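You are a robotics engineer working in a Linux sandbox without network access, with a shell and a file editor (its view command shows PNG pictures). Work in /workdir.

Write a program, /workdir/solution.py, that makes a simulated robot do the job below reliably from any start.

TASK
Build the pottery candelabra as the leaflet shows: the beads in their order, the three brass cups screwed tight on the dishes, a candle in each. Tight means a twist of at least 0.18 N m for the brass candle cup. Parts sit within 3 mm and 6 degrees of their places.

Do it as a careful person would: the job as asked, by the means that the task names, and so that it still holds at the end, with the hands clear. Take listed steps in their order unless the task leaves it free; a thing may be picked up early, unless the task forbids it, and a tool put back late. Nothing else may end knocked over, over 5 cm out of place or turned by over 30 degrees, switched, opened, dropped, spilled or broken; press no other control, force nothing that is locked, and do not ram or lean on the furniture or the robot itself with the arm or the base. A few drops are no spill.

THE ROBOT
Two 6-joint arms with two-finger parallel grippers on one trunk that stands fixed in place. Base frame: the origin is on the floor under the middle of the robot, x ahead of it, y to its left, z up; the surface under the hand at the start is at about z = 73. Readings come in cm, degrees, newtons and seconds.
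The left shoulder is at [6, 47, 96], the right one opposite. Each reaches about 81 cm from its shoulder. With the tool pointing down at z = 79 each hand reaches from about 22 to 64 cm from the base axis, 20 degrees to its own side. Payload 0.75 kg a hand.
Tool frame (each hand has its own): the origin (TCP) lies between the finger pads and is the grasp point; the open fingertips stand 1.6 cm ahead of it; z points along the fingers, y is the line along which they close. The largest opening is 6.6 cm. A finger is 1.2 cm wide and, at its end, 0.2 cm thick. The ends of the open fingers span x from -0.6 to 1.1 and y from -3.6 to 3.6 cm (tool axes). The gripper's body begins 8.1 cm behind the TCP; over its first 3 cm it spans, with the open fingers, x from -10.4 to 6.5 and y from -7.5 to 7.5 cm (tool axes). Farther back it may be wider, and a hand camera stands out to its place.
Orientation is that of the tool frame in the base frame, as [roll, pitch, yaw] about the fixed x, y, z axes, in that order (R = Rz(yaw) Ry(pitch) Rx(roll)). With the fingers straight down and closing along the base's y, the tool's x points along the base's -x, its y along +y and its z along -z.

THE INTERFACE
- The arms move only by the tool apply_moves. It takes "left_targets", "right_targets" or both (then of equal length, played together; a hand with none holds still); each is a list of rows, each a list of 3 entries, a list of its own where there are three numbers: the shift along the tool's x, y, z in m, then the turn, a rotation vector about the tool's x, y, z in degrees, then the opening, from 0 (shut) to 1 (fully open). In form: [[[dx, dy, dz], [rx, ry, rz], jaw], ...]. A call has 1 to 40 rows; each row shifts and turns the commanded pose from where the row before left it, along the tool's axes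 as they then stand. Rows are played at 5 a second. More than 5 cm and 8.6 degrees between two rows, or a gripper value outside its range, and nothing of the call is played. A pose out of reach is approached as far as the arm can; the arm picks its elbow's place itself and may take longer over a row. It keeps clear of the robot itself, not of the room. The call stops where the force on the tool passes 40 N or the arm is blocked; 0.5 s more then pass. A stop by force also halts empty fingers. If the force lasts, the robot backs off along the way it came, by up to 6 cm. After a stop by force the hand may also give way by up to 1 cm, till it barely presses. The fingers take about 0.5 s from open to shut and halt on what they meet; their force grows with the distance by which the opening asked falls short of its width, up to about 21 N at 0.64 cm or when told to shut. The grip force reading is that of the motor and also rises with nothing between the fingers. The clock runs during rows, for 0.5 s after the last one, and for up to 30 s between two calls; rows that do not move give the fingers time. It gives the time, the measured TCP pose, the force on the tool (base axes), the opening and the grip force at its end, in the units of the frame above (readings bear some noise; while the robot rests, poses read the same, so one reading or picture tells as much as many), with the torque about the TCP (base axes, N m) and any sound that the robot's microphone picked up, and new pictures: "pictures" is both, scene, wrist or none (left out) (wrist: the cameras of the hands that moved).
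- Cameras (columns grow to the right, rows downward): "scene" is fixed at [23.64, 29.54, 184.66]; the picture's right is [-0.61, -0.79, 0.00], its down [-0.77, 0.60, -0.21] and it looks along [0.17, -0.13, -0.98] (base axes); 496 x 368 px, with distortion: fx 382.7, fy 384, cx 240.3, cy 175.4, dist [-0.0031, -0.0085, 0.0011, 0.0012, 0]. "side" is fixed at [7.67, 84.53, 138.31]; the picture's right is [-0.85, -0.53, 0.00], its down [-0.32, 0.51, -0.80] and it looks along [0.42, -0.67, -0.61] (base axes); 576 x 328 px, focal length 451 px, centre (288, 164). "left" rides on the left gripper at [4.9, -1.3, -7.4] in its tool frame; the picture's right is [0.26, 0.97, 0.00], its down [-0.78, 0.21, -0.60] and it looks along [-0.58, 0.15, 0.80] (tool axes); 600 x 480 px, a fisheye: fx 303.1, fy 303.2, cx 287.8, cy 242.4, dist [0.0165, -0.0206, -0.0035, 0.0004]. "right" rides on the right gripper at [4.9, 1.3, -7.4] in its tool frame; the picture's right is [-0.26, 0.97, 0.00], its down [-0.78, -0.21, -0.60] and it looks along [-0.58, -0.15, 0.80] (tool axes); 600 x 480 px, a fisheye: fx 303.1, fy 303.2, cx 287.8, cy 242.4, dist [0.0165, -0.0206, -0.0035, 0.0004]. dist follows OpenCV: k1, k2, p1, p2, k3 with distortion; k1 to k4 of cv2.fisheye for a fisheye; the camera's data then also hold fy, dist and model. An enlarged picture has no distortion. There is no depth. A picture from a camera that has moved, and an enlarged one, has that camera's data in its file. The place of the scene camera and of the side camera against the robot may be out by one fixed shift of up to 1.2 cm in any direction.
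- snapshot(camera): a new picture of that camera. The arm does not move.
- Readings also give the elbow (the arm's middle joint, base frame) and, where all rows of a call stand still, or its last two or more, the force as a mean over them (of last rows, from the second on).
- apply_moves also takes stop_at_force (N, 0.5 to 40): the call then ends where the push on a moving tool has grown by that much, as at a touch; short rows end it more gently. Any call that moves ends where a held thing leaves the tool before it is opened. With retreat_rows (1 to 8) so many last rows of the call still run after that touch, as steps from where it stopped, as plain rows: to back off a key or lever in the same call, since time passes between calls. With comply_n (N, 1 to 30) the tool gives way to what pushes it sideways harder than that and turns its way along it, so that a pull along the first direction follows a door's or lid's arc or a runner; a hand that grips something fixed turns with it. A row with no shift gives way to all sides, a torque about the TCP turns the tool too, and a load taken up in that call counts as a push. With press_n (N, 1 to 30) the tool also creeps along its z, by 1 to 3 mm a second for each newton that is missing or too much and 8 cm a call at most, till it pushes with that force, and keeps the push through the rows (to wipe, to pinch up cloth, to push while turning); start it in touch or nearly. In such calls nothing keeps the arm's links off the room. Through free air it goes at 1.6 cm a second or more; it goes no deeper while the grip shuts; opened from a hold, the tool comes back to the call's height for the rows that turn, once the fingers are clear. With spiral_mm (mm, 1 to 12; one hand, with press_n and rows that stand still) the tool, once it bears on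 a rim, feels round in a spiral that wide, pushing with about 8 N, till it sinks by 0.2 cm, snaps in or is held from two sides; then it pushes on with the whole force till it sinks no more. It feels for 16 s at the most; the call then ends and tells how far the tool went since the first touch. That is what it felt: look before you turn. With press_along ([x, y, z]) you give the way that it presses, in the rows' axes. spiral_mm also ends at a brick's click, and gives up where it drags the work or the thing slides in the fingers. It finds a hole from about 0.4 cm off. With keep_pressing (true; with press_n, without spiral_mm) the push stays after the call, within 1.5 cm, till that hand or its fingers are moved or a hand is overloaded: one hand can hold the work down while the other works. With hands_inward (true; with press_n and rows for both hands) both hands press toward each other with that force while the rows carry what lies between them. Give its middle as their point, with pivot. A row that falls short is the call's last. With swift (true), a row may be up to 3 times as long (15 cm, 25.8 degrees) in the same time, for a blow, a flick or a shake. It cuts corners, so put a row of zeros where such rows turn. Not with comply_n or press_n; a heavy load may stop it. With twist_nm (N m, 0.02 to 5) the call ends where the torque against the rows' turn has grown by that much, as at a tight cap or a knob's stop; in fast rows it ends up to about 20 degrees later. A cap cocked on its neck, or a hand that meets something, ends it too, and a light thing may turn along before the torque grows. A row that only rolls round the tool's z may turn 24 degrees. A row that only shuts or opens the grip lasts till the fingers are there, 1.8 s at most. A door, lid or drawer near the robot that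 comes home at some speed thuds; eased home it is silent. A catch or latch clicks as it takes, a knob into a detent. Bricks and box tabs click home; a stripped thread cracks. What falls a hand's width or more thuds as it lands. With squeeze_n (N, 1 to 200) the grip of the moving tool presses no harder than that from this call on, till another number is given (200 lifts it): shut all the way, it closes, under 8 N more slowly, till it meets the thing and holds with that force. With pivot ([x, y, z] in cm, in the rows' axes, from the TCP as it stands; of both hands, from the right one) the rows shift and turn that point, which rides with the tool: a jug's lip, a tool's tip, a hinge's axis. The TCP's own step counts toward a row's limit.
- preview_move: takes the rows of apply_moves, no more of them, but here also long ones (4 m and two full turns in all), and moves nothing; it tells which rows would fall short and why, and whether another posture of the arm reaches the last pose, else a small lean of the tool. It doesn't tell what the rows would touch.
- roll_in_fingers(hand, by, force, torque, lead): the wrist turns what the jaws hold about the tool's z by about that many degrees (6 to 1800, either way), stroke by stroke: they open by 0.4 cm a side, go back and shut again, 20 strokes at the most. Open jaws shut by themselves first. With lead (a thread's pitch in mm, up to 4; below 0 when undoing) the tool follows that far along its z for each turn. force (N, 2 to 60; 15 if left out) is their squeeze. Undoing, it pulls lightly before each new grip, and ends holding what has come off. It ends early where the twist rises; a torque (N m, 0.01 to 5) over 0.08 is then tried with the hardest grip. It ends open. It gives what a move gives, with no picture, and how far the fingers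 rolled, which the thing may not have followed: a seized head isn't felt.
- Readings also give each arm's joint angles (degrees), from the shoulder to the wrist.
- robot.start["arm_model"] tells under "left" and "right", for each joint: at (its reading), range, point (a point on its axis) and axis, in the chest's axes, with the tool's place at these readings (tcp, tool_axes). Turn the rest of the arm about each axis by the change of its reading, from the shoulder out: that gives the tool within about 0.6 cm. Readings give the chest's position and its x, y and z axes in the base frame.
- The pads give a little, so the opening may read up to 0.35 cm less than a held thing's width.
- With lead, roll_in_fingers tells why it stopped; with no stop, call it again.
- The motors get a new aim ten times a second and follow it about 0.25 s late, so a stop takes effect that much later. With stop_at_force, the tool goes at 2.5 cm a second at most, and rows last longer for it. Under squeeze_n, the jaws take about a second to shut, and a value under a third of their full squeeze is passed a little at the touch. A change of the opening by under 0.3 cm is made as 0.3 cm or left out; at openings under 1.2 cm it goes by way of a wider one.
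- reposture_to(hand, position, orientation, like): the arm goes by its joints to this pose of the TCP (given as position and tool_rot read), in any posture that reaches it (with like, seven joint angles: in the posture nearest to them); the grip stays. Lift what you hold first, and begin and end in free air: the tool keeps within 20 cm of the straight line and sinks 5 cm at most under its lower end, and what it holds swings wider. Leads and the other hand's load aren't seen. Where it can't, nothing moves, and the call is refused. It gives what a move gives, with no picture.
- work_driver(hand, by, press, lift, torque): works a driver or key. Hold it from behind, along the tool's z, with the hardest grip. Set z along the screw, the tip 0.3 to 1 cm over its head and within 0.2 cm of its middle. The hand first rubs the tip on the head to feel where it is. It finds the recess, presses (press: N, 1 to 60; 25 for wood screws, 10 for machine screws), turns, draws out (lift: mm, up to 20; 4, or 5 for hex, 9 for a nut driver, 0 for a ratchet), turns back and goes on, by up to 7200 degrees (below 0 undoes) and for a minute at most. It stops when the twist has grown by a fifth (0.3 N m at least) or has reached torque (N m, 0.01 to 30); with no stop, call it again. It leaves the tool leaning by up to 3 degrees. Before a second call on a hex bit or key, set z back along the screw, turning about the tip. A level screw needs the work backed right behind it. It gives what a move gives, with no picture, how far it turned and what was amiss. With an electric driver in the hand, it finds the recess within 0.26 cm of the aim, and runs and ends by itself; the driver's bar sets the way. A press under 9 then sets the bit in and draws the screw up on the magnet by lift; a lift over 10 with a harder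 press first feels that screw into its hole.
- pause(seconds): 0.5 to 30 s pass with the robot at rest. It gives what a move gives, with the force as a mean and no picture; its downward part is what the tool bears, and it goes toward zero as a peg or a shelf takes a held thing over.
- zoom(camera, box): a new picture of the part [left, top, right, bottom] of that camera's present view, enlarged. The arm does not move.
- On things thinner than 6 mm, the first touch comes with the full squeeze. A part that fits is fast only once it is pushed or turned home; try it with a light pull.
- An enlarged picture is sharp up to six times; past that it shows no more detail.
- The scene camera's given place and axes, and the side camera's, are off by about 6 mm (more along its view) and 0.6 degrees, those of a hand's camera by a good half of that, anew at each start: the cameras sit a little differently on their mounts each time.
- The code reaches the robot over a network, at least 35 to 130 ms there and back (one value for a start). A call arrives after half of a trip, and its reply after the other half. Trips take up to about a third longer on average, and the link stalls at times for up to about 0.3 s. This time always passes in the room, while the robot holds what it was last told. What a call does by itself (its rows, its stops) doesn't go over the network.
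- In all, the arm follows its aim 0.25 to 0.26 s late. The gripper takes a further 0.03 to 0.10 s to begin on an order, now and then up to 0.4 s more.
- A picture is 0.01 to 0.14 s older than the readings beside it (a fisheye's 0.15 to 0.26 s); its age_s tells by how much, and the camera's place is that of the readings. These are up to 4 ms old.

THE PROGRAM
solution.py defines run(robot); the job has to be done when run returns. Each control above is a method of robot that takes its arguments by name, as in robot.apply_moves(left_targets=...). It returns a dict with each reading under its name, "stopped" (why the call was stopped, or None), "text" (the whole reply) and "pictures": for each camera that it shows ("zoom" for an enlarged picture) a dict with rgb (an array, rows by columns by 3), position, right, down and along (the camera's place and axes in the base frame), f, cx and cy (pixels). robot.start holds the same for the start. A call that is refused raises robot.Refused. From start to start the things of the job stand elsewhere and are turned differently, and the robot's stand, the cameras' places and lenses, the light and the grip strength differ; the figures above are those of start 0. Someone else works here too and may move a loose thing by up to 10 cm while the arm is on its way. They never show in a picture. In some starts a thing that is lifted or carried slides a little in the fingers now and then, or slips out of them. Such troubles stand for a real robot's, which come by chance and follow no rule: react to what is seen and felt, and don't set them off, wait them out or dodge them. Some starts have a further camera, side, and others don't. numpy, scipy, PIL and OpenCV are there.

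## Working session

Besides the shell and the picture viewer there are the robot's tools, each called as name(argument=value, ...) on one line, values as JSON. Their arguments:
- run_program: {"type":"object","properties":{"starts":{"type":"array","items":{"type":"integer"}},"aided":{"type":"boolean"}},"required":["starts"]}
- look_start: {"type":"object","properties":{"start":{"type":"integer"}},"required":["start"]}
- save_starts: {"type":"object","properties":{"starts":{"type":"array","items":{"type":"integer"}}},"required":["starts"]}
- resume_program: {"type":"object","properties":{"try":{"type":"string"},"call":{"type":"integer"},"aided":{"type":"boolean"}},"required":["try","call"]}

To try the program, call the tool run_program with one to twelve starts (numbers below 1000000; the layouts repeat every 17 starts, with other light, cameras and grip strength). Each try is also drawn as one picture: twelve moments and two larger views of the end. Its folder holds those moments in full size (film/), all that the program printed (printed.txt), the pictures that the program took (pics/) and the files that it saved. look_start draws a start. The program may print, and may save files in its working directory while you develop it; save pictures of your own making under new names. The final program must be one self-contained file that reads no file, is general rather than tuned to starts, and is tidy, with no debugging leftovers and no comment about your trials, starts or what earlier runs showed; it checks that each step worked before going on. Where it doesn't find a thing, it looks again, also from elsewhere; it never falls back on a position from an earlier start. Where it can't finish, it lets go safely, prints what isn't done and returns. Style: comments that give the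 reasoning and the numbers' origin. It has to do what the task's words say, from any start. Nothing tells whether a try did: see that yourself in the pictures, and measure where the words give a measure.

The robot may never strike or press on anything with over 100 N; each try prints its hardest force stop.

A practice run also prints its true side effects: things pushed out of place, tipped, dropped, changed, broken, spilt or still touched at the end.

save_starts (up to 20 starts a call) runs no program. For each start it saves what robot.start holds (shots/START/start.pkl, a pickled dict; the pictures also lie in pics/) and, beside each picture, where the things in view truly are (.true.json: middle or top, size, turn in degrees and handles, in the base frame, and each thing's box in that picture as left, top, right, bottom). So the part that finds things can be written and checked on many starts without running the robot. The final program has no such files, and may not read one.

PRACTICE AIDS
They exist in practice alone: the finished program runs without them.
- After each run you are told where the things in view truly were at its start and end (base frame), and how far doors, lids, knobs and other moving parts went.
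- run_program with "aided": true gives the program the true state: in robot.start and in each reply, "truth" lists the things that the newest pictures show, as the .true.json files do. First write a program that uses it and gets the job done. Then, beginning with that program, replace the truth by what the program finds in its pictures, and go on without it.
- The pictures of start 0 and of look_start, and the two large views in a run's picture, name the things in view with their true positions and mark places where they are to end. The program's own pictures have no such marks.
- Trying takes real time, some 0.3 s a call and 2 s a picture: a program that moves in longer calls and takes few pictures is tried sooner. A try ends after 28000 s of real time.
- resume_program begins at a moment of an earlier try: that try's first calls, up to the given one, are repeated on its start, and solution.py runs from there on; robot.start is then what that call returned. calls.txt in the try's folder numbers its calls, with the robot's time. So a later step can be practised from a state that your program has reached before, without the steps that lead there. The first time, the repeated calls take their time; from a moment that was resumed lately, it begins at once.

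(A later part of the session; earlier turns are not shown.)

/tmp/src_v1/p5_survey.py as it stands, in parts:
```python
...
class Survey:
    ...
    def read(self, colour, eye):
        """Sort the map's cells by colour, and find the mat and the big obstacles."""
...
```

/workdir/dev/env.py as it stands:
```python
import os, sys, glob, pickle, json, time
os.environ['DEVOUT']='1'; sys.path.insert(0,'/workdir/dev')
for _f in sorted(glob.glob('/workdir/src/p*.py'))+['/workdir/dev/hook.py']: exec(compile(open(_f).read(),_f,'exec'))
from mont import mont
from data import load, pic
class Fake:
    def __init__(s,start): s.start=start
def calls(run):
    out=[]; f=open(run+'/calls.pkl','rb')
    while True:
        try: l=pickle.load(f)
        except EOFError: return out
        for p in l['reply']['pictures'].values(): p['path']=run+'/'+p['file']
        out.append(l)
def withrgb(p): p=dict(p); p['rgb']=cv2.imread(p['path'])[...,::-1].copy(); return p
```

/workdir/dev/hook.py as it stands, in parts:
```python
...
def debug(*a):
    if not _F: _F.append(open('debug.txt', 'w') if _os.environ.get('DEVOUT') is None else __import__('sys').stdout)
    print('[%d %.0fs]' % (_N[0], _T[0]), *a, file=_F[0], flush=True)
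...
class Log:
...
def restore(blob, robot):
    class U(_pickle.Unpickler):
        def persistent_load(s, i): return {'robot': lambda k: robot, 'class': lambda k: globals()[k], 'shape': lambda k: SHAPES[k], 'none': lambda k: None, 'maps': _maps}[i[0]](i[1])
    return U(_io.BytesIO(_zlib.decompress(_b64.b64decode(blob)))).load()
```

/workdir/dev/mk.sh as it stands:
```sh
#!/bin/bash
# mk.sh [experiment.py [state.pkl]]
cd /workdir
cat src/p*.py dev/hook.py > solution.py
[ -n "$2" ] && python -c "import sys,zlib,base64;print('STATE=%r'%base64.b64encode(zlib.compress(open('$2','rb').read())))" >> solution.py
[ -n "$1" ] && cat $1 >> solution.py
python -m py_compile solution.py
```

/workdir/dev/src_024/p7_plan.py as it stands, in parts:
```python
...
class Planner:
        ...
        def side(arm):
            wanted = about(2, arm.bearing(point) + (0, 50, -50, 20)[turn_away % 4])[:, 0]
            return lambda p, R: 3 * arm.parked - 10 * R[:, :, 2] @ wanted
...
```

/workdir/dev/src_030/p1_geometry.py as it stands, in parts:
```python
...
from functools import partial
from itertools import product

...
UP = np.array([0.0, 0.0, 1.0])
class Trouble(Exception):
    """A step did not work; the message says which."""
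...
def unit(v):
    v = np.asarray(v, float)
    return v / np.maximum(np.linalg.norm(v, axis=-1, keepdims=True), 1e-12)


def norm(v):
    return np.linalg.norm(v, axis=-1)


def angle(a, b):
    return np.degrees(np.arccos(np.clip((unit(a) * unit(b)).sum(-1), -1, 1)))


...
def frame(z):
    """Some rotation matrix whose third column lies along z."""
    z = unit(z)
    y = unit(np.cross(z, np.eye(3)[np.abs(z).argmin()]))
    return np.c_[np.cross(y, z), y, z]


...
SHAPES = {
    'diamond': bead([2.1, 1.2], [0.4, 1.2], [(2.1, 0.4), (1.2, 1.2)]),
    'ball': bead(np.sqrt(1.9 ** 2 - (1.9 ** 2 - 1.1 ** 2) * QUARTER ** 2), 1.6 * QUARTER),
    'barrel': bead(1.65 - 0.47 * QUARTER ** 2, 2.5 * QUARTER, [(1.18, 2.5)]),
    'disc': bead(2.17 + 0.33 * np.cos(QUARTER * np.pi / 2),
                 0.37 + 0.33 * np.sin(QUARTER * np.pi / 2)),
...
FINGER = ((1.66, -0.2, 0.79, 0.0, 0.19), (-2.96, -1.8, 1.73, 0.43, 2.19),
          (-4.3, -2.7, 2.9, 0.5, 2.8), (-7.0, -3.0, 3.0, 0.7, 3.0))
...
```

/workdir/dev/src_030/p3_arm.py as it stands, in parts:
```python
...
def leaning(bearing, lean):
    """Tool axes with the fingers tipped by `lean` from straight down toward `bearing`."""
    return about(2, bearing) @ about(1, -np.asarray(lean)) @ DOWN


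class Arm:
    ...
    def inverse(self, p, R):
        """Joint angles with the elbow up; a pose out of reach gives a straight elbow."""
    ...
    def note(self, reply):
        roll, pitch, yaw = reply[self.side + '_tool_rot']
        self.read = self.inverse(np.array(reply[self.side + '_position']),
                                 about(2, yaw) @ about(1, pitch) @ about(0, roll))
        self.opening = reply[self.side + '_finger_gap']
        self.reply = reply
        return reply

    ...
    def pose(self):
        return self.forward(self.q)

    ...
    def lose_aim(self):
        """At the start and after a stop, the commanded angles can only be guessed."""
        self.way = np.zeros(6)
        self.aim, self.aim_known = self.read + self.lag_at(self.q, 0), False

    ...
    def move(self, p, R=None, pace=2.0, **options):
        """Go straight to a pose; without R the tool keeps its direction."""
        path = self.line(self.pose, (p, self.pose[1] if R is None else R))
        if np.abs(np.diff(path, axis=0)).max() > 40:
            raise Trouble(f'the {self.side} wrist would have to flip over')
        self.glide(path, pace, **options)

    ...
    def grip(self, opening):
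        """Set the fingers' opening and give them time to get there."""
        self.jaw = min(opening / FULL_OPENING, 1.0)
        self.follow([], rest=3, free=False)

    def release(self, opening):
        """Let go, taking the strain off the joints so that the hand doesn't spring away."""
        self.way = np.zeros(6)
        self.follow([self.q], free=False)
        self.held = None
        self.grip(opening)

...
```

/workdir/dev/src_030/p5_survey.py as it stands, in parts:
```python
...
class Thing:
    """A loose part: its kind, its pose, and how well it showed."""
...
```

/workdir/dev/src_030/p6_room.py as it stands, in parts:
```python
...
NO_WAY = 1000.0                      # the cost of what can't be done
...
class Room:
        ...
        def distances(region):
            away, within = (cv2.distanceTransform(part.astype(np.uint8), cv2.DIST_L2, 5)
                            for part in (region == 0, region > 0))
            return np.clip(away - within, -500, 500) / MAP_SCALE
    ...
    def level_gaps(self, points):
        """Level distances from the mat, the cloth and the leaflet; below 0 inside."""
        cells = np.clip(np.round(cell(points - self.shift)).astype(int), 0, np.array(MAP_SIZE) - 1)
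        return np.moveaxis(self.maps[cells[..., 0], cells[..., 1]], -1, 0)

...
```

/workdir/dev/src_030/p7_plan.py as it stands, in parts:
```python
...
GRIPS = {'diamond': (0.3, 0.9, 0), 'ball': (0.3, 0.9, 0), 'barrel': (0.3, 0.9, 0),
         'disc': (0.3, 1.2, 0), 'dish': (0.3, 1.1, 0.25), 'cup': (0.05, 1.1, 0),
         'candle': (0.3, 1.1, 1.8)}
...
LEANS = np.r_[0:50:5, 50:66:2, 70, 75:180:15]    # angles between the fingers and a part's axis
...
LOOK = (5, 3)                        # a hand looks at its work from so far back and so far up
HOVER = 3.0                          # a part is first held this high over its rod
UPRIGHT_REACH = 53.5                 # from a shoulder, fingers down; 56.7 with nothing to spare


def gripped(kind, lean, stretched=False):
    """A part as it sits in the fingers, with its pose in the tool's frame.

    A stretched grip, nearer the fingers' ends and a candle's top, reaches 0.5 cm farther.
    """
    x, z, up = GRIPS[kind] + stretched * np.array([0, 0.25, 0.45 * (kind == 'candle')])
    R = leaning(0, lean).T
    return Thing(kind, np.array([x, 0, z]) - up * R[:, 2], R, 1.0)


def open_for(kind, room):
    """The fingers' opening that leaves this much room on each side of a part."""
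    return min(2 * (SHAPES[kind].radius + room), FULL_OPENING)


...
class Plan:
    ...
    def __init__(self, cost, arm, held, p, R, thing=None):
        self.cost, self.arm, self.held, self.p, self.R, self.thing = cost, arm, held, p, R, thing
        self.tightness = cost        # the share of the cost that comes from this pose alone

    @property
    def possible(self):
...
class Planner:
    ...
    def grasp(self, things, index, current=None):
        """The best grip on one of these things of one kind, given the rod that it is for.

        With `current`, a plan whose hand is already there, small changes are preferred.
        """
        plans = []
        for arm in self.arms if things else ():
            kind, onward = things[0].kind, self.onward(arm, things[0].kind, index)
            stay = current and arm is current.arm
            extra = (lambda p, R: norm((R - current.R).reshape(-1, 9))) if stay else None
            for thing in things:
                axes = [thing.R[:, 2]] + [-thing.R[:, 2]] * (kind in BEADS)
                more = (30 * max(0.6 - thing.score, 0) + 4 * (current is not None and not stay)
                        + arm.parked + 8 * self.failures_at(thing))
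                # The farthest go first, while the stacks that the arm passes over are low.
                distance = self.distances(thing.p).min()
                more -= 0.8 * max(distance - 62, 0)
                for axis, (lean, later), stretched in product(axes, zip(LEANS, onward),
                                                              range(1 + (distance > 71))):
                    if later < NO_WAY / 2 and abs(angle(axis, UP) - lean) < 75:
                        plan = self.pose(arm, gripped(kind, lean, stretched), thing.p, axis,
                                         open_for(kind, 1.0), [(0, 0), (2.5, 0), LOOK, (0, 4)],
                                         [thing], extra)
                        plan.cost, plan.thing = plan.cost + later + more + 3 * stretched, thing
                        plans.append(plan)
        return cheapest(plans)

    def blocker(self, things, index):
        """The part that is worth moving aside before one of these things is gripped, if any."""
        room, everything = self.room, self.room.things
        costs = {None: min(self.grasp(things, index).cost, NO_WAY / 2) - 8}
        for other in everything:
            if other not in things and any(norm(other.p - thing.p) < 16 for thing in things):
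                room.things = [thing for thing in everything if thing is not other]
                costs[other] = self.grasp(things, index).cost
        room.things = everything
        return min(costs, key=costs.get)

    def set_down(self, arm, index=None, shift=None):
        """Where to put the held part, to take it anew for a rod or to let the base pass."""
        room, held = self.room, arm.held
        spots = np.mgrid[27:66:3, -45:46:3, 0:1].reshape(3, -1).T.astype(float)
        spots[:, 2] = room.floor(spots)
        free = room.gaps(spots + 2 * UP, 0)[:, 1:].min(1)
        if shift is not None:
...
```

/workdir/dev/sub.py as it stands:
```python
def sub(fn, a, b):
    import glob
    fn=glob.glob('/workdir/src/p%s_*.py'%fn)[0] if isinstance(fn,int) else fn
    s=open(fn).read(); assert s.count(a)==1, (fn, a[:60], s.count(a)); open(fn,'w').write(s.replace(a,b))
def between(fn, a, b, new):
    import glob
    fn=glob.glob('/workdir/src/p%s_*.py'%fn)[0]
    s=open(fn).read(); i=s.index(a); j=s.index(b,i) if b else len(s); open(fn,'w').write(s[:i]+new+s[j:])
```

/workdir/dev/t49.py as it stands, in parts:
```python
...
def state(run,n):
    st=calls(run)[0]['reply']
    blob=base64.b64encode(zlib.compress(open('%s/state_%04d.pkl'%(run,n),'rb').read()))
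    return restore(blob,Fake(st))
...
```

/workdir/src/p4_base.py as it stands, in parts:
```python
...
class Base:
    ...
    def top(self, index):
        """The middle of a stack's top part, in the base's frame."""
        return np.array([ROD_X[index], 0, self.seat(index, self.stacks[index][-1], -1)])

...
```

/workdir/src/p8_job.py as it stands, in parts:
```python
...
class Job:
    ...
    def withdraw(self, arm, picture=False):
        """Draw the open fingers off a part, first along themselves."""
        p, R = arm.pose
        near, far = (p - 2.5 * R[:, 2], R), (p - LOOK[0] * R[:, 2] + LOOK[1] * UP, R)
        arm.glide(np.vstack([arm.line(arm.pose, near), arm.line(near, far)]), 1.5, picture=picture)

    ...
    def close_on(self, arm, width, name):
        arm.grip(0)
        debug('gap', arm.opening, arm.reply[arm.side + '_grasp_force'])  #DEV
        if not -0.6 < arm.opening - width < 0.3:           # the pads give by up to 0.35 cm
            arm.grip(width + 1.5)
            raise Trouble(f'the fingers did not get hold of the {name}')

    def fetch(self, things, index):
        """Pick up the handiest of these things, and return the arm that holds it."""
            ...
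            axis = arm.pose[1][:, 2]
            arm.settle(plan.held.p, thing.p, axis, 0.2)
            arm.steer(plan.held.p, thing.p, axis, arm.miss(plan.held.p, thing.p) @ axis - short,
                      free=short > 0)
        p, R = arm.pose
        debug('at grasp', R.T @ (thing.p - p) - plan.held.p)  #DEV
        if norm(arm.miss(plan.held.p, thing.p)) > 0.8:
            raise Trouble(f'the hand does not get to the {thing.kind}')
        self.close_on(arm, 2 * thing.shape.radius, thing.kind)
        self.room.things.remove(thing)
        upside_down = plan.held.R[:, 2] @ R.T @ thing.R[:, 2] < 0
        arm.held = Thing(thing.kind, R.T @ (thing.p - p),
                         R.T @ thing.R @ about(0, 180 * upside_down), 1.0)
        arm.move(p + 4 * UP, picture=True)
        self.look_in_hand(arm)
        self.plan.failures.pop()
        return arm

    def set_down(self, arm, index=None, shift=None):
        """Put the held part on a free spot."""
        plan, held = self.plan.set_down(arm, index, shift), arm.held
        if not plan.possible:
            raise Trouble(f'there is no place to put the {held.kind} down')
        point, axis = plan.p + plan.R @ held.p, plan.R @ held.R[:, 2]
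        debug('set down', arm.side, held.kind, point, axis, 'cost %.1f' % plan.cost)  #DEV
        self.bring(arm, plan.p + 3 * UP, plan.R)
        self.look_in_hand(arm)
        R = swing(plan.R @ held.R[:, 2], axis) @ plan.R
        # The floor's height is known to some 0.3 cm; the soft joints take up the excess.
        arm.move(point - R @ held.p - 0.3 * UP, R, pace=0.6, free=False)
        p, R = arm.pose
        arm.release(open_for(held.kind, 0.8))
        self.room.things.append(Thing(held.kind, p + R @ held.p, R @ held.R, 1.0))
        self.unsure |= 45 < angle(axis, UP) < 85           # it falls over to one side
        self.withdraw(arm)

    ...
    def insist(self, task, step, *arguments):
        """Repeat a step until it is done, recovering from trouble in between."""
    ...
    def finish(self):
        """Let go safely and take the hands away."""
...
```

```bash
cd /workdir; python - <<'E'
exec(open('/workdir/dev/sub.py').read())
sub(1,"from itertools import product","from itertools import combinations, product")
sub(7,'''def gripped(kind, lean, stretched=False):
    """A part as it sits in the fingers, with its pose in the tool's frame.

    A stretched grip, nearer the fingers' ends and a candle's top, reaches 0.5 cm farther.
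    """
    x, z, up = GRIPS[kind] + stretched * np.array([0, 0.25, 0.45 * (kind == 'candle')])
    R = leaning(0, lean).T
    return Thing(kind, np.array([x, 0, z]) - up * R[:, 2], R, 1.0)
''','''def gripped(kind, lean, stretch=0.0):
    """A part as it sits in the fingers, with its pose in the tool's frame.

    For more reach, the part may sit `stretch` farther out, a candle also by its very top.
    """
    x, z, up = GRIPS[kind] + np.array([0, stretch, 0.45 * (kind == 'candle' and stretch > 0)])
    R = leaning(0, lean).T
    return Thing(kind, np.array([x, 0, z]) - up * R[:, 2], R, 1.0)


def stretches(kind, distance):
    """The stretches worth trying for a part this far from the nearer shoulder.

    Beyond SURE_STRETCH the fingertips only pinch its near side, up to 40 degrees round it.
    """
    most = FINGER[0][0] - GRIPS[kind][1] + SHAPES[kind].radius * np.sin(np.radians(40))
    return np.arange(0, most if distance > 73 else 0.3 if distance > 71 else 0.1, SURE_STRETCH)
''')
sub(7,"""UPRIGHT_REACH = 53.5 ""","""SURE_STRETCH = 0.25                  # so much nearer the fingers' ends, a part is still held well
UPRIGHT_REACH = 53.5 """)
sub(7,"""                for axis, (lean, later), stretched in product(axes, zip(LEANS, onward),
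                                                              range(1 + (distance > 71))):
                    if later < NO_WAY / 2 and abs(angle(axis, UP) - lean) < 75:
                        plan = self.pose(arm, gripped(kind, lean, stretched), thing.p, axis,
                                         open_for(kind, 1.0), [(0, 0), (2.5, 0), LOOK, (0, 4)],
                                         [thing], extra)
                        plan.cost, plan.thing = plan.cost + later + more + 3 * stretched, thing
                        plans.append(plan)
""","""                for axis, (lean, later), stretch in product(axes, zip(LEANS, onward),
                                                            stretches(kind, distance)):
                    if later < NO_WAY / 2 and abs(angle(axis, UP) - lean) < 75:
                        plan = self.pose(arm, gripped(kind, lean, stretch), thing.p, axis,
                                         open_for(kind, 1.0), [(0, 0), (2.5, 0), LOOK, (0, 4)],
                                         [thing], extra)
                        plan.thing, plan.lifts = thing, stretch <= SURE_STRETCH
                        plan.cost += more + (later + 12 * stretch if plan.lifts
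                                             else 40 + 30 * stretch)
                        plans.append(plan)
""")
between(7,"    def blocker(self, things, index):","    def set_down(self, arm, index=None, shift=None):",'''    def blocker(self, things, index):
        """A part that is worth moving aside before one of these things is gripped, if any."""
        room, everything = self.room, self.room.things
        near = sorted((other for other in everything if other not in things
                       and any(norm(other.p - thing.p) < 16 for thing in things)),
                      key=lambda other: self.distances(other.p).min())
        costs = {(): min(self.grasp(things, index).cost, NO_WAY / 2)}
        for count in (1, 2, 3):      # several are moved only where fewer will not do
            for gone in combinations(near, count):
                room.things = [thing for thing in everything if thing not in gone]
                costs[gone] = self.grasp(things, index).cost + 8 * count
            if min(costs.values()) < NO_WAY / 2:
                break
        room.things = everything
        return next(iter(min(costs, key=costs.get)), None)

''')
sub(7,"""        self.tightness = cost        # the share of the cost that comes from this pose alone
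""","""        self.tightness = cost        # the share of the cost that comes from this pose alone
        self.lifts = True            # whether the grip is good enough to lift the part
""")
sub(8,"""        self.close_on(arm, 2 * thing.shape.radius, thing.kind)
        self.room.things.remove(thing)
""","""        if not plan.lifts:
            self.coax(arm, thing)
            return self.fetch([thing], index)
        self.close_on(arm, 2 * thing.shape.radius, thing.kind)
        self.room.things.remove(thing)
""")
sub(8,"""    def set_down(self, arm, index=None, shift=None):
""",'''    def coax(self, arm, thing):
        """Slide a part nearer that the fingertips can pinch only by its near side."""
        way = 4 * unit((arm.shoulder - thing.p) * [1, 1, 0])
        arm.grip(0)
        debug('coax gap', arm.opening, arm.reply[arm.side + '_grasp_force'])  #DEV
        if arm.opening < thing.shape.radius:
            raise Trouble(f'the {thing.kind} is too far away for the fingertips')
        arm.move(arm.pose[0] + way, pace=0.6, free=False)
        debug('coaxed gap', arm.opening, arm.reply[arm.side + '_grasp_force'])  #DEV
        arm.release(open_for(thing.kind, 0.8))
        thing.p = thing.p + way
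        self.withdraw(arm)

    def set_down(self, arm, index=None, shift=None):
''')
E
cat > dev/t50.py <<'E'
exec(open('/workdir/dev/t49.py').read().split("if __name__")[0])
job=state('runs/032_start4098',129); room=job.room; pl=job.plan
print(job.base.p,job.base.yaw,job.base.stacks,[a.zero for a in job.arms])
ball=[t for t in room.things if t.kind=='ball'][0]
for xy in ((68.6,3.5),(68.0,3.5),(67.5,3.5),(66,3.5),(69,3)):
    ball.p=np.array([*xy,75.5]); ball.score=1
    allt=room.things
    print(xy,pl.distances(ball.p),room.level_gaps(ball.p))
    t=time.time(); print(' all',pl.grasp([ball],2).cost,time.time()-t)
    t=time.time(); b=pl.blocker([ball],2); print(' blocker',b and (b.kind,b.p),time.time()-t)
    room.things=[ball]; p=pl.grasp([ball],2); print(' alone',p.cost,p.tightness,p.arm and p.arm.side,p.held.p,angle(p.held.R[:,2],-UP),p.arm.inverse(p.p,p.R))
    room.things=allt
E
python dev/t50.py
```

```text
[31.48  2.99 74.73] -99.56076068292504 [['diamond', 'ball'], ['ball'], ['diamond']] [array([-2.35, -0.31,  0.45,  5.17,  1.35, -2.48]), array([ 0.39,  0.49,  0.1 , -2.27,  0.35,  0.74])]
(68.6, 3.5) [76.23 80.44] [-2.4  56.71  2.8 ]
 all 989.2109923290701 0.4904360771179199
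 blocker None 1.8404545783996582
 alone 989.2109923290701 1000.0 left [0.3 0.  0.9] 19.999999999999993 [34.78 79.34 11.31  0.   69.35 -0.  ]
(68.0, 3.5) [75.74 79.98] [-3.   56.59  3.4 ]
 all 989.6045991733894 0.3077535629272461
 blocker ('candle', array([61.63,  2.63, 77.21])) 1.0574860572814941
 alone 84.85655280157457 3.348936217314195 left [0.3  0.   2.65] 58.00000000000001 [ 31.73  69.3   46.92  60.45  12.98 -66.96]
(67.5, 3.5) [75.33 79.59] [-3.6  56.47  4.  ]
 all 989.9316482085749 0.3058311939239502
 blocker ('candle', array([61.63,  2.63, 77.21])) 0.9155254364013672
 alone 77.00929161694825 2.674625997502371 left [0.3 0.  2.4] 52.0 [35.26 69.26 43.3  -0.   15.44  0.  ]
(66, 3.5) [74.11 78.44] [-5.  56.2  5.4]
 all 990.9074276236884 0.37965989112854004
 blocker ('candle', array([61.63,  2.63, 77.21])) 1.0908715724945068
 alone 18.302288118599357 3.9918430840399424 left [0.3  0.   1.15] 58.00000000000001 [ 39.05  69.36  48.51 -66.83  12.08  73.4 ]
(69, 3) [76.85 80.44] [-2.   56.39  2.4 ]
 all 988.7198052954373 0.28416943550109863
 blocker None 1.139242172241211
 alone 988.7198052954373 1000.0 left [0.3 0.  0.9] 19.999999999999993 [34.92 79.34 11.31 -0.   69.35 -0.  ]
```

```bash
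cd /workdir; cat > dev/x5.py <<'E'
def stretches(kind, distance):
    most = FINGER[0][0] - GRIPS[kind][1] + SHAPES[kind].radius * np.sin(np.radians(60))
    return np.arange(0, most if distance > 73 else 0.3 if distance > 71 else 0.1, 0.125)
def run(robot):
    start = dict(robot.start); start['pictures'] = robot.snapshot(camera='scene')['pictures']
    robot = Log(robot); robot.start = start
    job = restore(STATE, robot)
    for a in job.arms: a.note(robot.start); a.lose_aim(); a.parked = False; a.jaw = 1.0
    job.unsure = True
    try:
        job.insist('ball', job.add, 2, 1)
    except Trouble as t: print(t)
    job.finish()
E
bash dev/mk.sh dev/x5.py runs/032_start4098/state_0129.pkl
```

```text
(no output)
```

resume_program(try="030_start4098", call=147)

```text
start 4098: the program ran to its end; ended at 1381 s after 364 calls; force stops 0; side effects: none; picture: runs/033_start4098/film.png
truly, at the start (base frame, cm): candelabra base middle [49.8, 1.6, 80.3], turned -96.0 degrees; diamond bead middle [45.4, 21.0, 75.1], turned -81.0 degrees; ball bead middle [44.2, -19.1, 75.5], turned 93.0 degrees; disc bead middle [52.5, 31.8, 74.6], turned 33.0 degrees; drip dish middle [28.0, -18.5, 73.6], turned 168.0 degrees; beeswax candle middle [62.5, 3.6, 77.3], turned -63.0 degrees; ball bead middle [43.2, 51.3, 74.6], turned -49.0 degrees; disc bead middle [67.7, -13.6, 74.6], turned -148.0 degrees; barrel bead middle [45.9, 27.3, 76.4], turned -177.0 degrees; drip dish middle [53.3, -29.3, 74.5], turned -137.0 degrees; beeswax candle middle [59.9, -3.3, 77.3], turned 151.0 degrees; diamond bead middle [57.3, -41.0, 74.6], turned -62.0 degrees; ball bead middle [63.3, 8.5, 75.5], turned -10.0 degrees; disc bead middle [61.6, -30.7, 74.6],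 turned 81.0 degrees; drip dish middle [70.8, 26.8, 74.5], turned -100.0 degrees; beeswax candle middle [68.7, 34.4, 77.3], turned -96.0 degrees
truly, at the end (base frame, cm): candelabra base middle [31.7, 2.9, 79.4], turned -99.0 degrees; diamond bead middle [33.3, 12.8, 76.2], turned -39.0 degrees; ball bead middle [31.7, 2.8, 76.6], turned 89.0 degrees; disc bead middle [52.5, 31.8, 74.6], turned 33.0 degrees; drip dish middle [28.0, -18.5, 73.6], turned 168.0 degrees; beeswax candle middle [54.8, 44.7, 76.4], turned 83.0 degrees; ball bead middle [33.3, 12.7, 79.0], turned -138.0 degrees; disc bead middle [67.7, -13.6, 74.6], turned -148.0 degrees; barrel bead middle [45.9, 27.3, 76.4], turned -177.0 degrees; drip dish middle [53.3, -29.3, 74.5], turned -137.0 degrees; beeswax candle middle [59.9, -3.3, 77.3], turned 151.0 degrees; diamond bead middle [30.1, -6.9, 76.2], turned -101.0 degrees; ball bead middle [69.4, 2.8, 75.5], turned -42.0 degrees; disc bead middle [61.6, -30.7, 74.6], turned 81.0 degrees; drip dish middle [70.8, 26.8, 74.5], turned -100.0 degrees; beeswax candle middle [68.6, 34.4, 77.3], turned -96.0 degrees
Trouble while trying to ball: the left wrist would have to flip over.
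Trouble while trying to ball: the ball is too far away for the fingertips.
Trouble while trying to ball: no hand can get at one.
Trouble while trying to ball: no hand can get at one.
Trouble while trying to ball: no hand can get at one.
Trouble while trying to ball: no hand can get at one.
Trouble while trying to ball: no hand can get at one.
Trouble while trying to ball: no hand can get at one.
Trouble while trying to ball: no hand can get at one.
Trouble while trying to ball: no hand can get at one.
Trouble while trying to ball: no hand can get at one.
Trouble while trying to ball: no hand can get at one.
could not ball: no hand can get at one
```

```bash
cd /workdir; R=runs/033_start4098; grep -v "  follow" $R/debug.txt | cut -c1-220 | head -90
```

```text
[0 0s] ===== ball
[15 320s] base in map 0.76 81
[15 320s] survey [28.72  4.28 74.83] ['dish 27 -19 0.92', 'dish 70 26 0.86', 'ball 68 3 0.84', 'dish 52 -30 0.80', 'barrel 45 26 0.80', 'cup 33 -36 0.80', 'cup 30 -43 0.79', 'disc 52 31 0.78', 'candle 68 33 0.78', 'candl
[15 320s] blocker candle
[15 320s] grasp left candle [61.66  2.61 77.14] cost 8.6 lean 45 [38.56 59.8  53.49  0.   21.71  0.  ]
[16 335s] sight left score 0.77 len 185 doubt 1.51 [ 0.11 -0.22 -0.17 -0.18 -0.07  0.75]
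[16 335s] grasp left candle [61.66  2.61 77.14] cost 7.6 lean 45 [38.56 59.8  53.49  0.   21.71  0.  ]
[17 340s] locate candle 0.76 len 26 [62.49  4.05 77.19] [0.84 1.44 0.06] axis [-0.01 -0.    1.  ] [2.3  2.23 2.18 1.54 1.36 1.32]
[17 340s] grasp left candle [62.49  4.05 77.31] cost 7.9 lean 45 [37.38 58.76 55.61 -1.38 20.    1.04]
[18 344s] near 0.77 [ 0.06  0.01 -0.06]
[19 345s] settle 0.06
[20 346s] settle 0.01
[21 347s] at grasp [-0.08  0.01 -0.01]
[22 348s] gap 1.85 28.5
[23 350s] in hand candle 0.78 [ 1.52 -0.01  2.33] [ 0.02 -0.01 -0.03] turn [-0.16  0.87  0.17] gap 1.85
[23 350s] set down left candle [54.  45.  76.4] [ 0. -0.  1.] cost 3.1
[24 357s] in hand candle 0.71 [1.52 0.   2.35] [0.01 0.   0.02] turn [-0.18 -0.28  0.19] gap 1.85
[28 363s] grasp left ball [67.67  2.62 75.49] cost 88.9 lean 60 [ 39.16  69.43  47.97 -74.4   12.05  80.87]
[29 369s] locate ball 0.82 len 20 [69.11  3.85 74.93] [ 1.44  1.23 -0.55] axis [ 0.12 -0.1   0.99] [2.16 2.16 2.03 2.01 2.   2.  ]
[29 369s] grasp left ball [69.11  3.85 75.65] cost 100.2 lean 70 [ 30.77  69.35  48.06  78.8   12.22 -84.72]
[29 369s] TROUBLE the left wrist would have to flip over
[40 379s] base in map 0.76 81
[40 379s] survey [28.72  4.28 74.83] ['dish 28 -19 0.92', 'dish 70 26 0.85', 'ball 68 3 0.84', 'dish 53 -29 0.80', 'cup 30 -42 0.80', 'cup 33 -35 0.79', 'barrel 45 27 0.79', 'disc 52 31 0.78', 'candle 68 34 0.77', 'disc 
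[40 379s] grasp left ball [67.89  3.16 75.49] cost 94.9 lean 60 [ 31.89  69.43  48.11  74.99  12.   -81.47]
[41 391s] sight left score 0.79 len 182 doubt 1.52 [-0.02 -0.01  0.    0.02  0.05 -0.07]
[41 391s] grasp left ball [67.89  3.16 75.49] cost 93.5 lean 60 [ 31.89  69.43  48.11  74.99  12.   -81.47]
[42 397s] locate ball 0.72 len 21 [68.75  3.99 75.3 ] [ 0.86  0.83 -0.19] axis [ 0.   -0.02  1.  ] [2.1  2.05 1.97 1.97 1.94 1.89]
[42 397s] grasp left ball [68.75  3.99 75.52] cost 101.2 lean 62 [ 31.02  69.18  49.15  84.04  11.53 -90.91]
[43 404s] near 0.70 [ 0.01 -0.04  0.1 ]
[44 405s] settle 0.07
[45 406s] settle 0.04
[46 407s] at grasp [-0.01 -0.04 -0.01]
[47 408s] coax gap 0.0 20.2
[47 408s] TROUBLE the ball is too far away for the fingertips
[62 419s] base in map 0.76 81
[62 419s] survey [28.72  4.28 74.83] ['dish 28 -18 0.92', 'dish 70 27 0.85', 'ball 69 3 0.84', 'dish 53 -29 0.80', 'cup 31 -42 0.80', 'cup 33 -35 0.80', 'barrel 46 27 0.80', 'disc 52 32 0.79', 'disc 67 -13 0.76', 'candle
[63 431s] sight left score 0.77 len 184 doubt 1.52 [ 0.07 -0.01  0.03  0.07 -0.11  0.07]
[64 435s] look around ['cup 60 34 0.83', 'barrel 45 27 0.79', 'candle 56 46 0.70', 'candle 60 -4 0.68', 'candle 71 35 0.65', 'disc 52 32 0.59', 'cup 28 -17 0.47', 'cup 33 -34 0.45', 'cup 70 28 0.43']
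[67 447s] look around ['dish 28 -19 0.87', 'cup 33 -35 0.80', 'dish 53 -29 0.70', 'cup 31 -42 0.69', 'disc 61 -30 0.55', 'barrel 45 26 0.53', 'candle 59 -4 0.52']
[70 460s] look around ['cup 59 34 0.79', 'dish 72 27 0.74', 'candle 69 34 0.66', 'candle 54 45 0.60', 'disc 52 32 0.60', 'barrel 46 27 0.46', 'cup 40 39 0.41', 'dish 36 80 0.40']
[73 473s] look around ['dish 53 -30 0.74', 'cup 31 -42 0.65', 'disc 61 -31 0.63', 'dish 28 -19 0.60', 'cup 33 -35 0.56', 'disc 67 -14 0.47']
[76 484s] look around ['cup 60 33 0.77', 'disc 52 33 0.58', 'candle 54 45 0.54']
[82 510s] locate ball 0.71 len 21 [69.81  2.83 75.05] [ 0.88 -0.12 -0.44] axis [ 0.01 -0.01  1.  ] [2.03 2.03 1.97 1.93 1.9  1.88]
[82 510s] TROUBLE no hand can get at one
[93 520s] base in map 0.76 81
[93 520s] survey [28.72  4.28 74.83] ['dish 28 -18 0.92', 'dish 70 27 0.85', 'ball 69 3 0.84', 'cup 33 -35 0.80', 'dish 53 -29 0.80', 'cup 31 -42 0.80', 'barrel 46 27 0.79', 'disc 52 32 0.78', 'candle 68 34 0.77', 'disc 
[94 531s] sight left score 0.78 len 184 doubt 1.52 [-0.04  0.01 -0.03 -0.05  0.08 -0.01]
[95 535s] look around ['cup 59 34 0.83', 'barrel 45 27 0.79', 'candle 56 46 0.72', 'candle 62 -5 0.68', 'candle 71 35 0.66', 'disc 52 32 0.57', 'cup 29 -18 0.47', 'cup 33 -34 0.42']
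[98 546s] look around ['dish 28 -19 0.87', 'cup 33 -35 0.80', 'dish 53 -29 0.70', 'cup 31 -42 0.69', 'barrel 45 27 0.54', 'candle 60 -3 0.53', 'disc 60 -30 0.53']
[101 558s] look around ['cup 59 34 0.76', 'dish 72 26 0.73', 'candle 69 34 0.66', 'candle 54 45 0.63', 'disc 52 32 0.62', 'cup 41 39 0.43', 'barrel 46 27 0.42']
[104 571s] look around ['dish 53 -30 0.74', 'cup 31 -43 0.68', 'disc 61 -31 0.63', 'dish 28 -19 0.60', 'cup 33 -35 0.58', 'disc 67 -14 0.48']
[107 584s] look around ['cup 60 33 0.78', 'disc 52 33 0.59', 'candle 54 45 0.54']
[113 608s] locate ball 0.70 len 21 [69.93  2.89 75.02] [ 0.97  0.   -0.47] axis [-0.   -0.02  1.  ] [2.01 1.92 1.87 1.84 1.82 1.82]
[113 608s] TROUBLE no hand can get at one
[124 619s] base in map 0.76 81
[124 619s] survey [28.72  4.28 74.83] ['dish 28 -18 0.92', 'dish 70 27 0.85', 'ball 69 3 0.84', 'dish 53 -29 0.80', 'cup 31 -42 0.80', 'barrel 46 27 0.80', 'cup 33 -35 0.79', 'disc 52 32 0.79', 'candle 68 34 0.77', 'disc
[125 629s] sight left score 0.78 len 180 doubt 1.52 [ 0.02 -0.02  0.    0.02 -0.02 -0.03]
[126 633s] look around ['cup 60 34 0.83', 'barrel 45 27 0.79', 'candle 56 46 0.72', 'candle 60 -3 0.68', 'candle 71 35 0.65', 'disc 52 32 0.58', 'cup 33 -35 0.54', 'dish 28 -18 0.48', 'cup 71 28 0.41']
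[129 644s] look around ['dish 28 -19 0.88', 'cup 33 -35 0.80', 'dish 53 -29 0.70', 'cup 31 -42 0.70', 'barrel 45 27 0.53', 'candle 60 -3 0.52', 'disc 60 -30 0.51']
[132 655s] look around ['cup 60 34 0.75', 'dish 72 26 0.72', 'candle 69 34 0.65', 'candle 54 45 0.62', 'disc 52 32 0.60', 'barrel 46 27 0.43']
[135 666s] look around ['dish 53 -30 0.74', 'cup 31 -42 0.66', 'disc 61 -31 0.63', 'dish 28 -19 0.60', 'cup 33 -35 0.57', 'disc 67 -14 0.47']
[138 678s] look around ['cup 60 33 0.77', 'disc 52 33 0.59', 'candle 54 45 0.55']
[144 702s] locate ball 0.73 len 20 [69.91  2.89 75.02] [ 0.91 -0.   -0.46] axis [0.03 0.01 1.  ] [2.1  2.05 1.92 1.9  1.89 1.89]
[144 702s] TROUBLE no hand can get at one
[155 712s] base in map 0.76 81
[155 712s] survey [28.72  4.28 74.83] ['dish 28 -18 0.92', 'dish 71 27 0.85', 'ball 69 3 0.84', 'cup 31 -42 0.80', 'dish 53 -29 0.80', 'barrel 46 27 0.79', 'cup 33 -35 0.79', 'disc 52 32 0.79', 'candle 69 34 0.76', 'disc
[156 727s] sight left score 0.77 len 183 doubt 1.52 [ 0.02 -0.03  0.02 -0.06 -0.06  0.07]
[157 731s] look around ['cup 60 34 0.83', 'barrel 46 27 0.78', 'candle 56 46 0.71', 'candle 71 35 0.68', 'candle 60 -3 0.67', 'disc 52 32 0.60', 'cup 33 -35 0.50', 'disc 28 -19 0.43', 'cup 71 28 0.42']
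[160 743s] look around ['dish 28 -19 0.88', 'cup 33 -35 0.79', 'dish 53 -29 0.70', 'cup 31 -42 0.70', 'barrel 45 27 0.54', 'candle 59 -4 0.51', 'disc 60 -30 0.51']
[163 754s] look around ['cup 60 34 0.80', 'dish 72 26 0.72', 'candle 69 34 0.66', 'candle 54 45 0.62', 'disc 52 32 0.60', 'barrel 46 27 0.45', 'dish 36 79 0.42', 'cup 40 39 0.42']
[166 765s] look around ['dish 53 -30 0.74', 'cup 31 -42 0.65', 'disc 60 -31 0.63', 'dish 28 -19 0.59', 'cup 33 -35 0.56', 'disc 67 -14 0.46']
[169 778s] look around ['cup 60 33 0.78', 'disc 51 33 0.60', 'candle 54 45 0.55', 'cup 46 28 0.40']
[175 803s] locate ball 0.78 len 21 [69.98  3.06 75.01] [ 0.86  0.17 -0.48] axis [ 0.   -0.02  1.  ] [2.26 2.08 2.02 2.02 2.   1.99]
[175 803s] TROUBLE no hand can get at one
[186 812s] base in map 0.76 81
[186 812s] survey [28.72  4.28 74.83] ['dish 28 -18 0.92', 'dish 71 27 0.85', 'ball 69 3 0.84', 'dish 53 -29 0.80', 'cup 31 -42 0.80', 'candle 55 45 0.80', 'barrel 46 27 0.79', 'cup 33 -35 0.79', 'disc 53 32 0.79', 'disc
[187 822s] sight left score 0.78 len 181 doubt 1.52 [-0.03  0.05 -0.02  0.12  0.11 -0.04]
[188 826s] look around ['cup 59 34 0.83', 'barrel 46 27 0.77', 'candle 56 46 0.71', 'candle 60 -3 0.65', 'candle 73 36 0.61', 'disc 52 32 0.57', 'cup 33 -33 0.45', 'disc 28 -19 0.44', 'cup 71 28 0.43']
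[191 836s] look around ['dish 28 -19 0.87', 'cup 33 -35 0.80', 'dish 53 -29 0.70', 'cup 31 -42 0.69', 'barrel 45 26 0.54', 'candle 59 -4 0.53', 'disc 61 -30 0.53']
[194 846s] look around ['cup 60 34 0.79', 'dish 72 26 0.74', 'candle 69 34 0.64', 'disc 52 32 0.61', 'candle 54 45 0.60', 'barrel 46 27 0.45', 'cup 41 39 0.41']
[197 858s] look around ['dish 53 -30 0.75', 'cup 31 -42 0.67', 'disc 61 -31 0.64', 'dish 28 -19 0.60', 'cup 33 -35 0.58', 'disc 67 -14 0.46']
[200 870s] look around ['cup 60 33 0.78', 'disc 52 33 0.60', 'candle 54 45 0.55']
[206 895s] locate ball 0.69 len 21 [69.93  2.87 74.99] [ 0.69 -0.02 -0.49] axis [-0.   -0.01  1.  ] [2.02 1.89 1.87 1.85 1.84 1.83]
[206 895s] TROUBLE no hand can get at one
[217 907s] base in map 0.76 81
[217 907s] survey [28.72  4.28 74.83] ['dish 28 -18 0.92', 'dish 71 27 0.85', 'ball 69 3 0.84', 'dish 53 -29 0.80', 'cup 31 -42 0.80', 'cup 34 -35 0.80', 'barrel 46 27 0.79', 'disc 53 32 0.79', 'disc 68 -13 0.76', 'candl
[218 919s] sight left score 0.78 len 180 doubt 1.52 [-0.   -0.03  0.01  0.02  0.16 -0.04]
[219 923s] look around ['cup 62 34 0.84', 'barrel 46 27 0.80', 'candle 56 46 0.70', 'candle 60 -3 0.68', 'candle 73 36 0.60', 'disc 52 32 0.59', 'cup 33 -34 0.46', 'disc 28 -19 0.44', 'cup 71 28 0.43']
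[222 939s] look around ['dish 28 -19 0.87', 'cup 33 -35 0.79', 'cup 31 -42 0.72', 'dish 53 -29 0.69', 'barrel 45 27 0.54', 'disc 61 -30 0.53', 'candle 59 -4 0.51']
[225 952s] look around ['cup 59 34 0.77', 'dish 72 26 0.71', 'candle 71 34 0.65', 'candle 54 45 0.60', 'disc 52 32 0.58', 'barrel 46 27 0.43', 'cup 41 39 0.42']
```

```bash
cd /workdir; R=runs/032_start4098; grep -E "^\[5[3-8] " $R/debug.txt | grep -v follow | cut -c1-150; awk '$2>95 && $2<125' $R/calls.txt | paste - - - -
cat > dev/x6.py <<'E'
LEANS = np.array([55, 58])
ANGLE = [20]
def stretches(kind, distance):
    return [FINGER[0][0] - GRIPS[kind][1] + SHAPES[kind].radius * np.sin(np.radians(ANGLE[0]))]
class Done(Exception): pass
def _coax(self, arm, thing):
    way = 1.5 * unit((arm.shoulder - thing.p) * [1, 1, 0])
    arm.grip(0); g = arm.opening
    arm.move(arm.pose[0] + way, pace=0.6, free=False)
    print(thing.kind, ANGLE[0], 'gap %.2f then %.2f, chord %.2f' % (g, arm.opening, 2 * thing.shape.radius * np.cos(np.radians(ANGLE[0]))))
    ok = arm.opening > thing.shape.radius
    if ok: thing.p = thing.p + way
    arm.release(open_for(thing.kind, 0.8)); self.withdraw(arm)
    raise Done(ok)
Job.coax = _coax
def run(robot):
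    start = dict(robot.start); start['pictures'] = robot.snapshot(camera='scene')['pictures']
    robot = Log(robot); robot.start = start
    job = restore(STATE, robot)
    for a in job.arms: a.note(robot.start)
    for kind, near in (('ball', (43, 51)), ('disc', (52, 32)), ('candle', (68.7, 34.4)), ('cup', (59, 33.7)), ('dish', (53, -29))):
        thing = min((t for t in job.room.things if t.kind == kind), key=lambda t: norm(t.p[:2] - near))
        for a in (15, 24, 32, 40):
            ANGLE[0] = a; job.plan.failures = []
            try: job.fetch([thing], None)
            except Done as d:
                if not d.args[0]: break
            except Trouble as t: print(kind, a, t); break
    job.finish()
E
bash dev/mk.sh dev/x6.py $R/state_0056.pkl
```

```text
[53 100s] down [-0.02  0.03 -8.15] -8.35 [0.6, -0.9, 0.0]
[56 104s] sight left score 0.81 len 64 doubt 0.35 [ 0.17 -0.26  0.19 -0.07 -0.31  0.19]
[56 104s] top diamond 0.74 len 48 [ 0.03 -0.    0.09] tilt 0.3
[56 104s] checkpoint
[56 104s] ===== put a diamond on rod 3
[56 104s] grasp right diamond [ 56.3  -41.58  74.06] cost 3.9 lean 25 [  -3.57   47.87   80.38   30.75   55.76 -108.21]
50 95.1 s apply_moves	51 96.0 s apply_moves	52 96.9 s apply_moves	53 99.5 s apply_moves
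54 100.4 s apply_moves	55 101.9 s apply_moves	56 104.5 s apply_moves	57 108.0 s apply_moves
58 108.9 s reposture_to	59 112.2 s apply_moves	60 117.9 s apply_moves	61 121.2 s apply_moves
```

resume_program(try="032_start4098", call=56)

```text
start 4098: the program crashed; ended at 288 s after 105 calls; force stops 0; side effects: none; picture: runs/034_start4098/film.png
truly, at the start (base frame, cm): candelabra base middle [49.8, 1.6, 80.3], turned -96.0 degrees; diamond bead middle [45.4, 21.0, 75.1], turned -81.0 degrees; ball bead middle [44.2, -19.1, 75.5], turned 93.0 degrees; disc bead middle [52.5, 31.8, 74.6], turned 33.0 degrees; drip dish middle [28.0, -18.5, 73.6], turned 168.0 degrees; beeswax candle middle [62.5, 3.6, 77.3], turned -63.0 degrees; ball bead middle [43.2, 51.3, 74.6], turned -49.0 degrees; disc bead middle [67.7, -13.6, 74.6], turned -148.0 degrees; barrel bead middle [45.9, 27.3, 76.4], turned -177.0 degrees; drip dish middle [53.3, -29.3, 74.5], turned -137.0 degrees; beeswax candle middle [59.9, -3.3, 77.3], turned 151.0 degrees; diamond bead middle [57.3, -41.0, 74.6], turned -62.0 degrees; ball bead middle [63.3, 8.5, 75.5], turned -10.0 degrees; disc bead middle [61.6, -30.7, 74.6], turned 81.0 degrees; drip dish middle [70.8, 26.8, 74.5], turned -100.0 degrees; beeswax candle middle [68.7, 34.4, 77.3], turned -96.0 degrees
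truly, at the end (base frame, cm): candelabra base middle [31.6, 2.9, 79.4], turned -100.0 degrees; diamond bead middle [33.3, 12.8, 76.2], turned -38.0 degrees; ball bead middle [44.2, -19.1, 75.5], turned 93.0 degrees; disc bead middle [52.7, 30.1, 74.6], turned 33.0 degrees; drip dish middle [28.0, -18.5, 73.6], turned 168.0 degrees; beeswax candle middle [62.5, 3.6, 77.3], turned -63.0 degrees; ball bead middle [38.7, 48.8, 74.6], turned 86.0 degrees; disc bead middle [67.7, -13.6, 74.6], turned -148.0 degrees; barrel bead middle [45.9, 27.3, 76.4], turned -177.0 degrees; drip dish middle [53.3, -29.3, 74.5], turned -137.0 degrees; beeswax candle middle [59.9, -3.3, 77.3], turned 151.0 degrees; diamond bead middle [57.3, -41.0, 74.6], turned -61.0 degrees; ball bead middle [63.3, 8.5, 75.5], turned -10.0 degrees; disc bead middle [61.6, -30.7, 74.6], turned 81.0 degrees; drip dish middle [70.9, 26.8, 74.5], turned -100.0 degrees; beeswax candle middle [67.6, 31.2, 75.6], turned -138.0 degrees
ball 15 gap 3.60 then 3.60, chord 3.67
ball 24 gap 3.41 then 3.41, chord 3.47
ball 32 gap 0.00 then 0.00, chord 3.22
disc 15 gap 0.00 then 0.00, chord 4.83
candle 15 gap 1.85 then 1.85, chord 1.93
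candle 24 gap 1.85 then 1.85, chord 1.83
candle 32 gap 0.00 then 0.00, chord 1.70
cup 15 gap 2.52 then 2.52, chord 2.63
cup 24 gap 2.64 then 2.62, chord 2.48
cup 32 gap 0.00 then 0.00, chord 2.31
Traceback (most recent call last):
  File "solution.py", line 2267, in run
    try: job.fetch([thing], None)
         ~~~~~~~~~^^^^^^^^^^^^^^^
  File "solution.py", line 1818, in fetch
    if not self.use(arm):
           ~~~~~~~~^^^^^
  File "solution.py", line 1610, in use
    arm.find_camera([picture, self.robot.start['pictures'][arm.side]])
                              ~~~~~~~~~~~~~~~~~~~~~~~~~~~~^^^^^^^^^^
KeyError: 'right'
```

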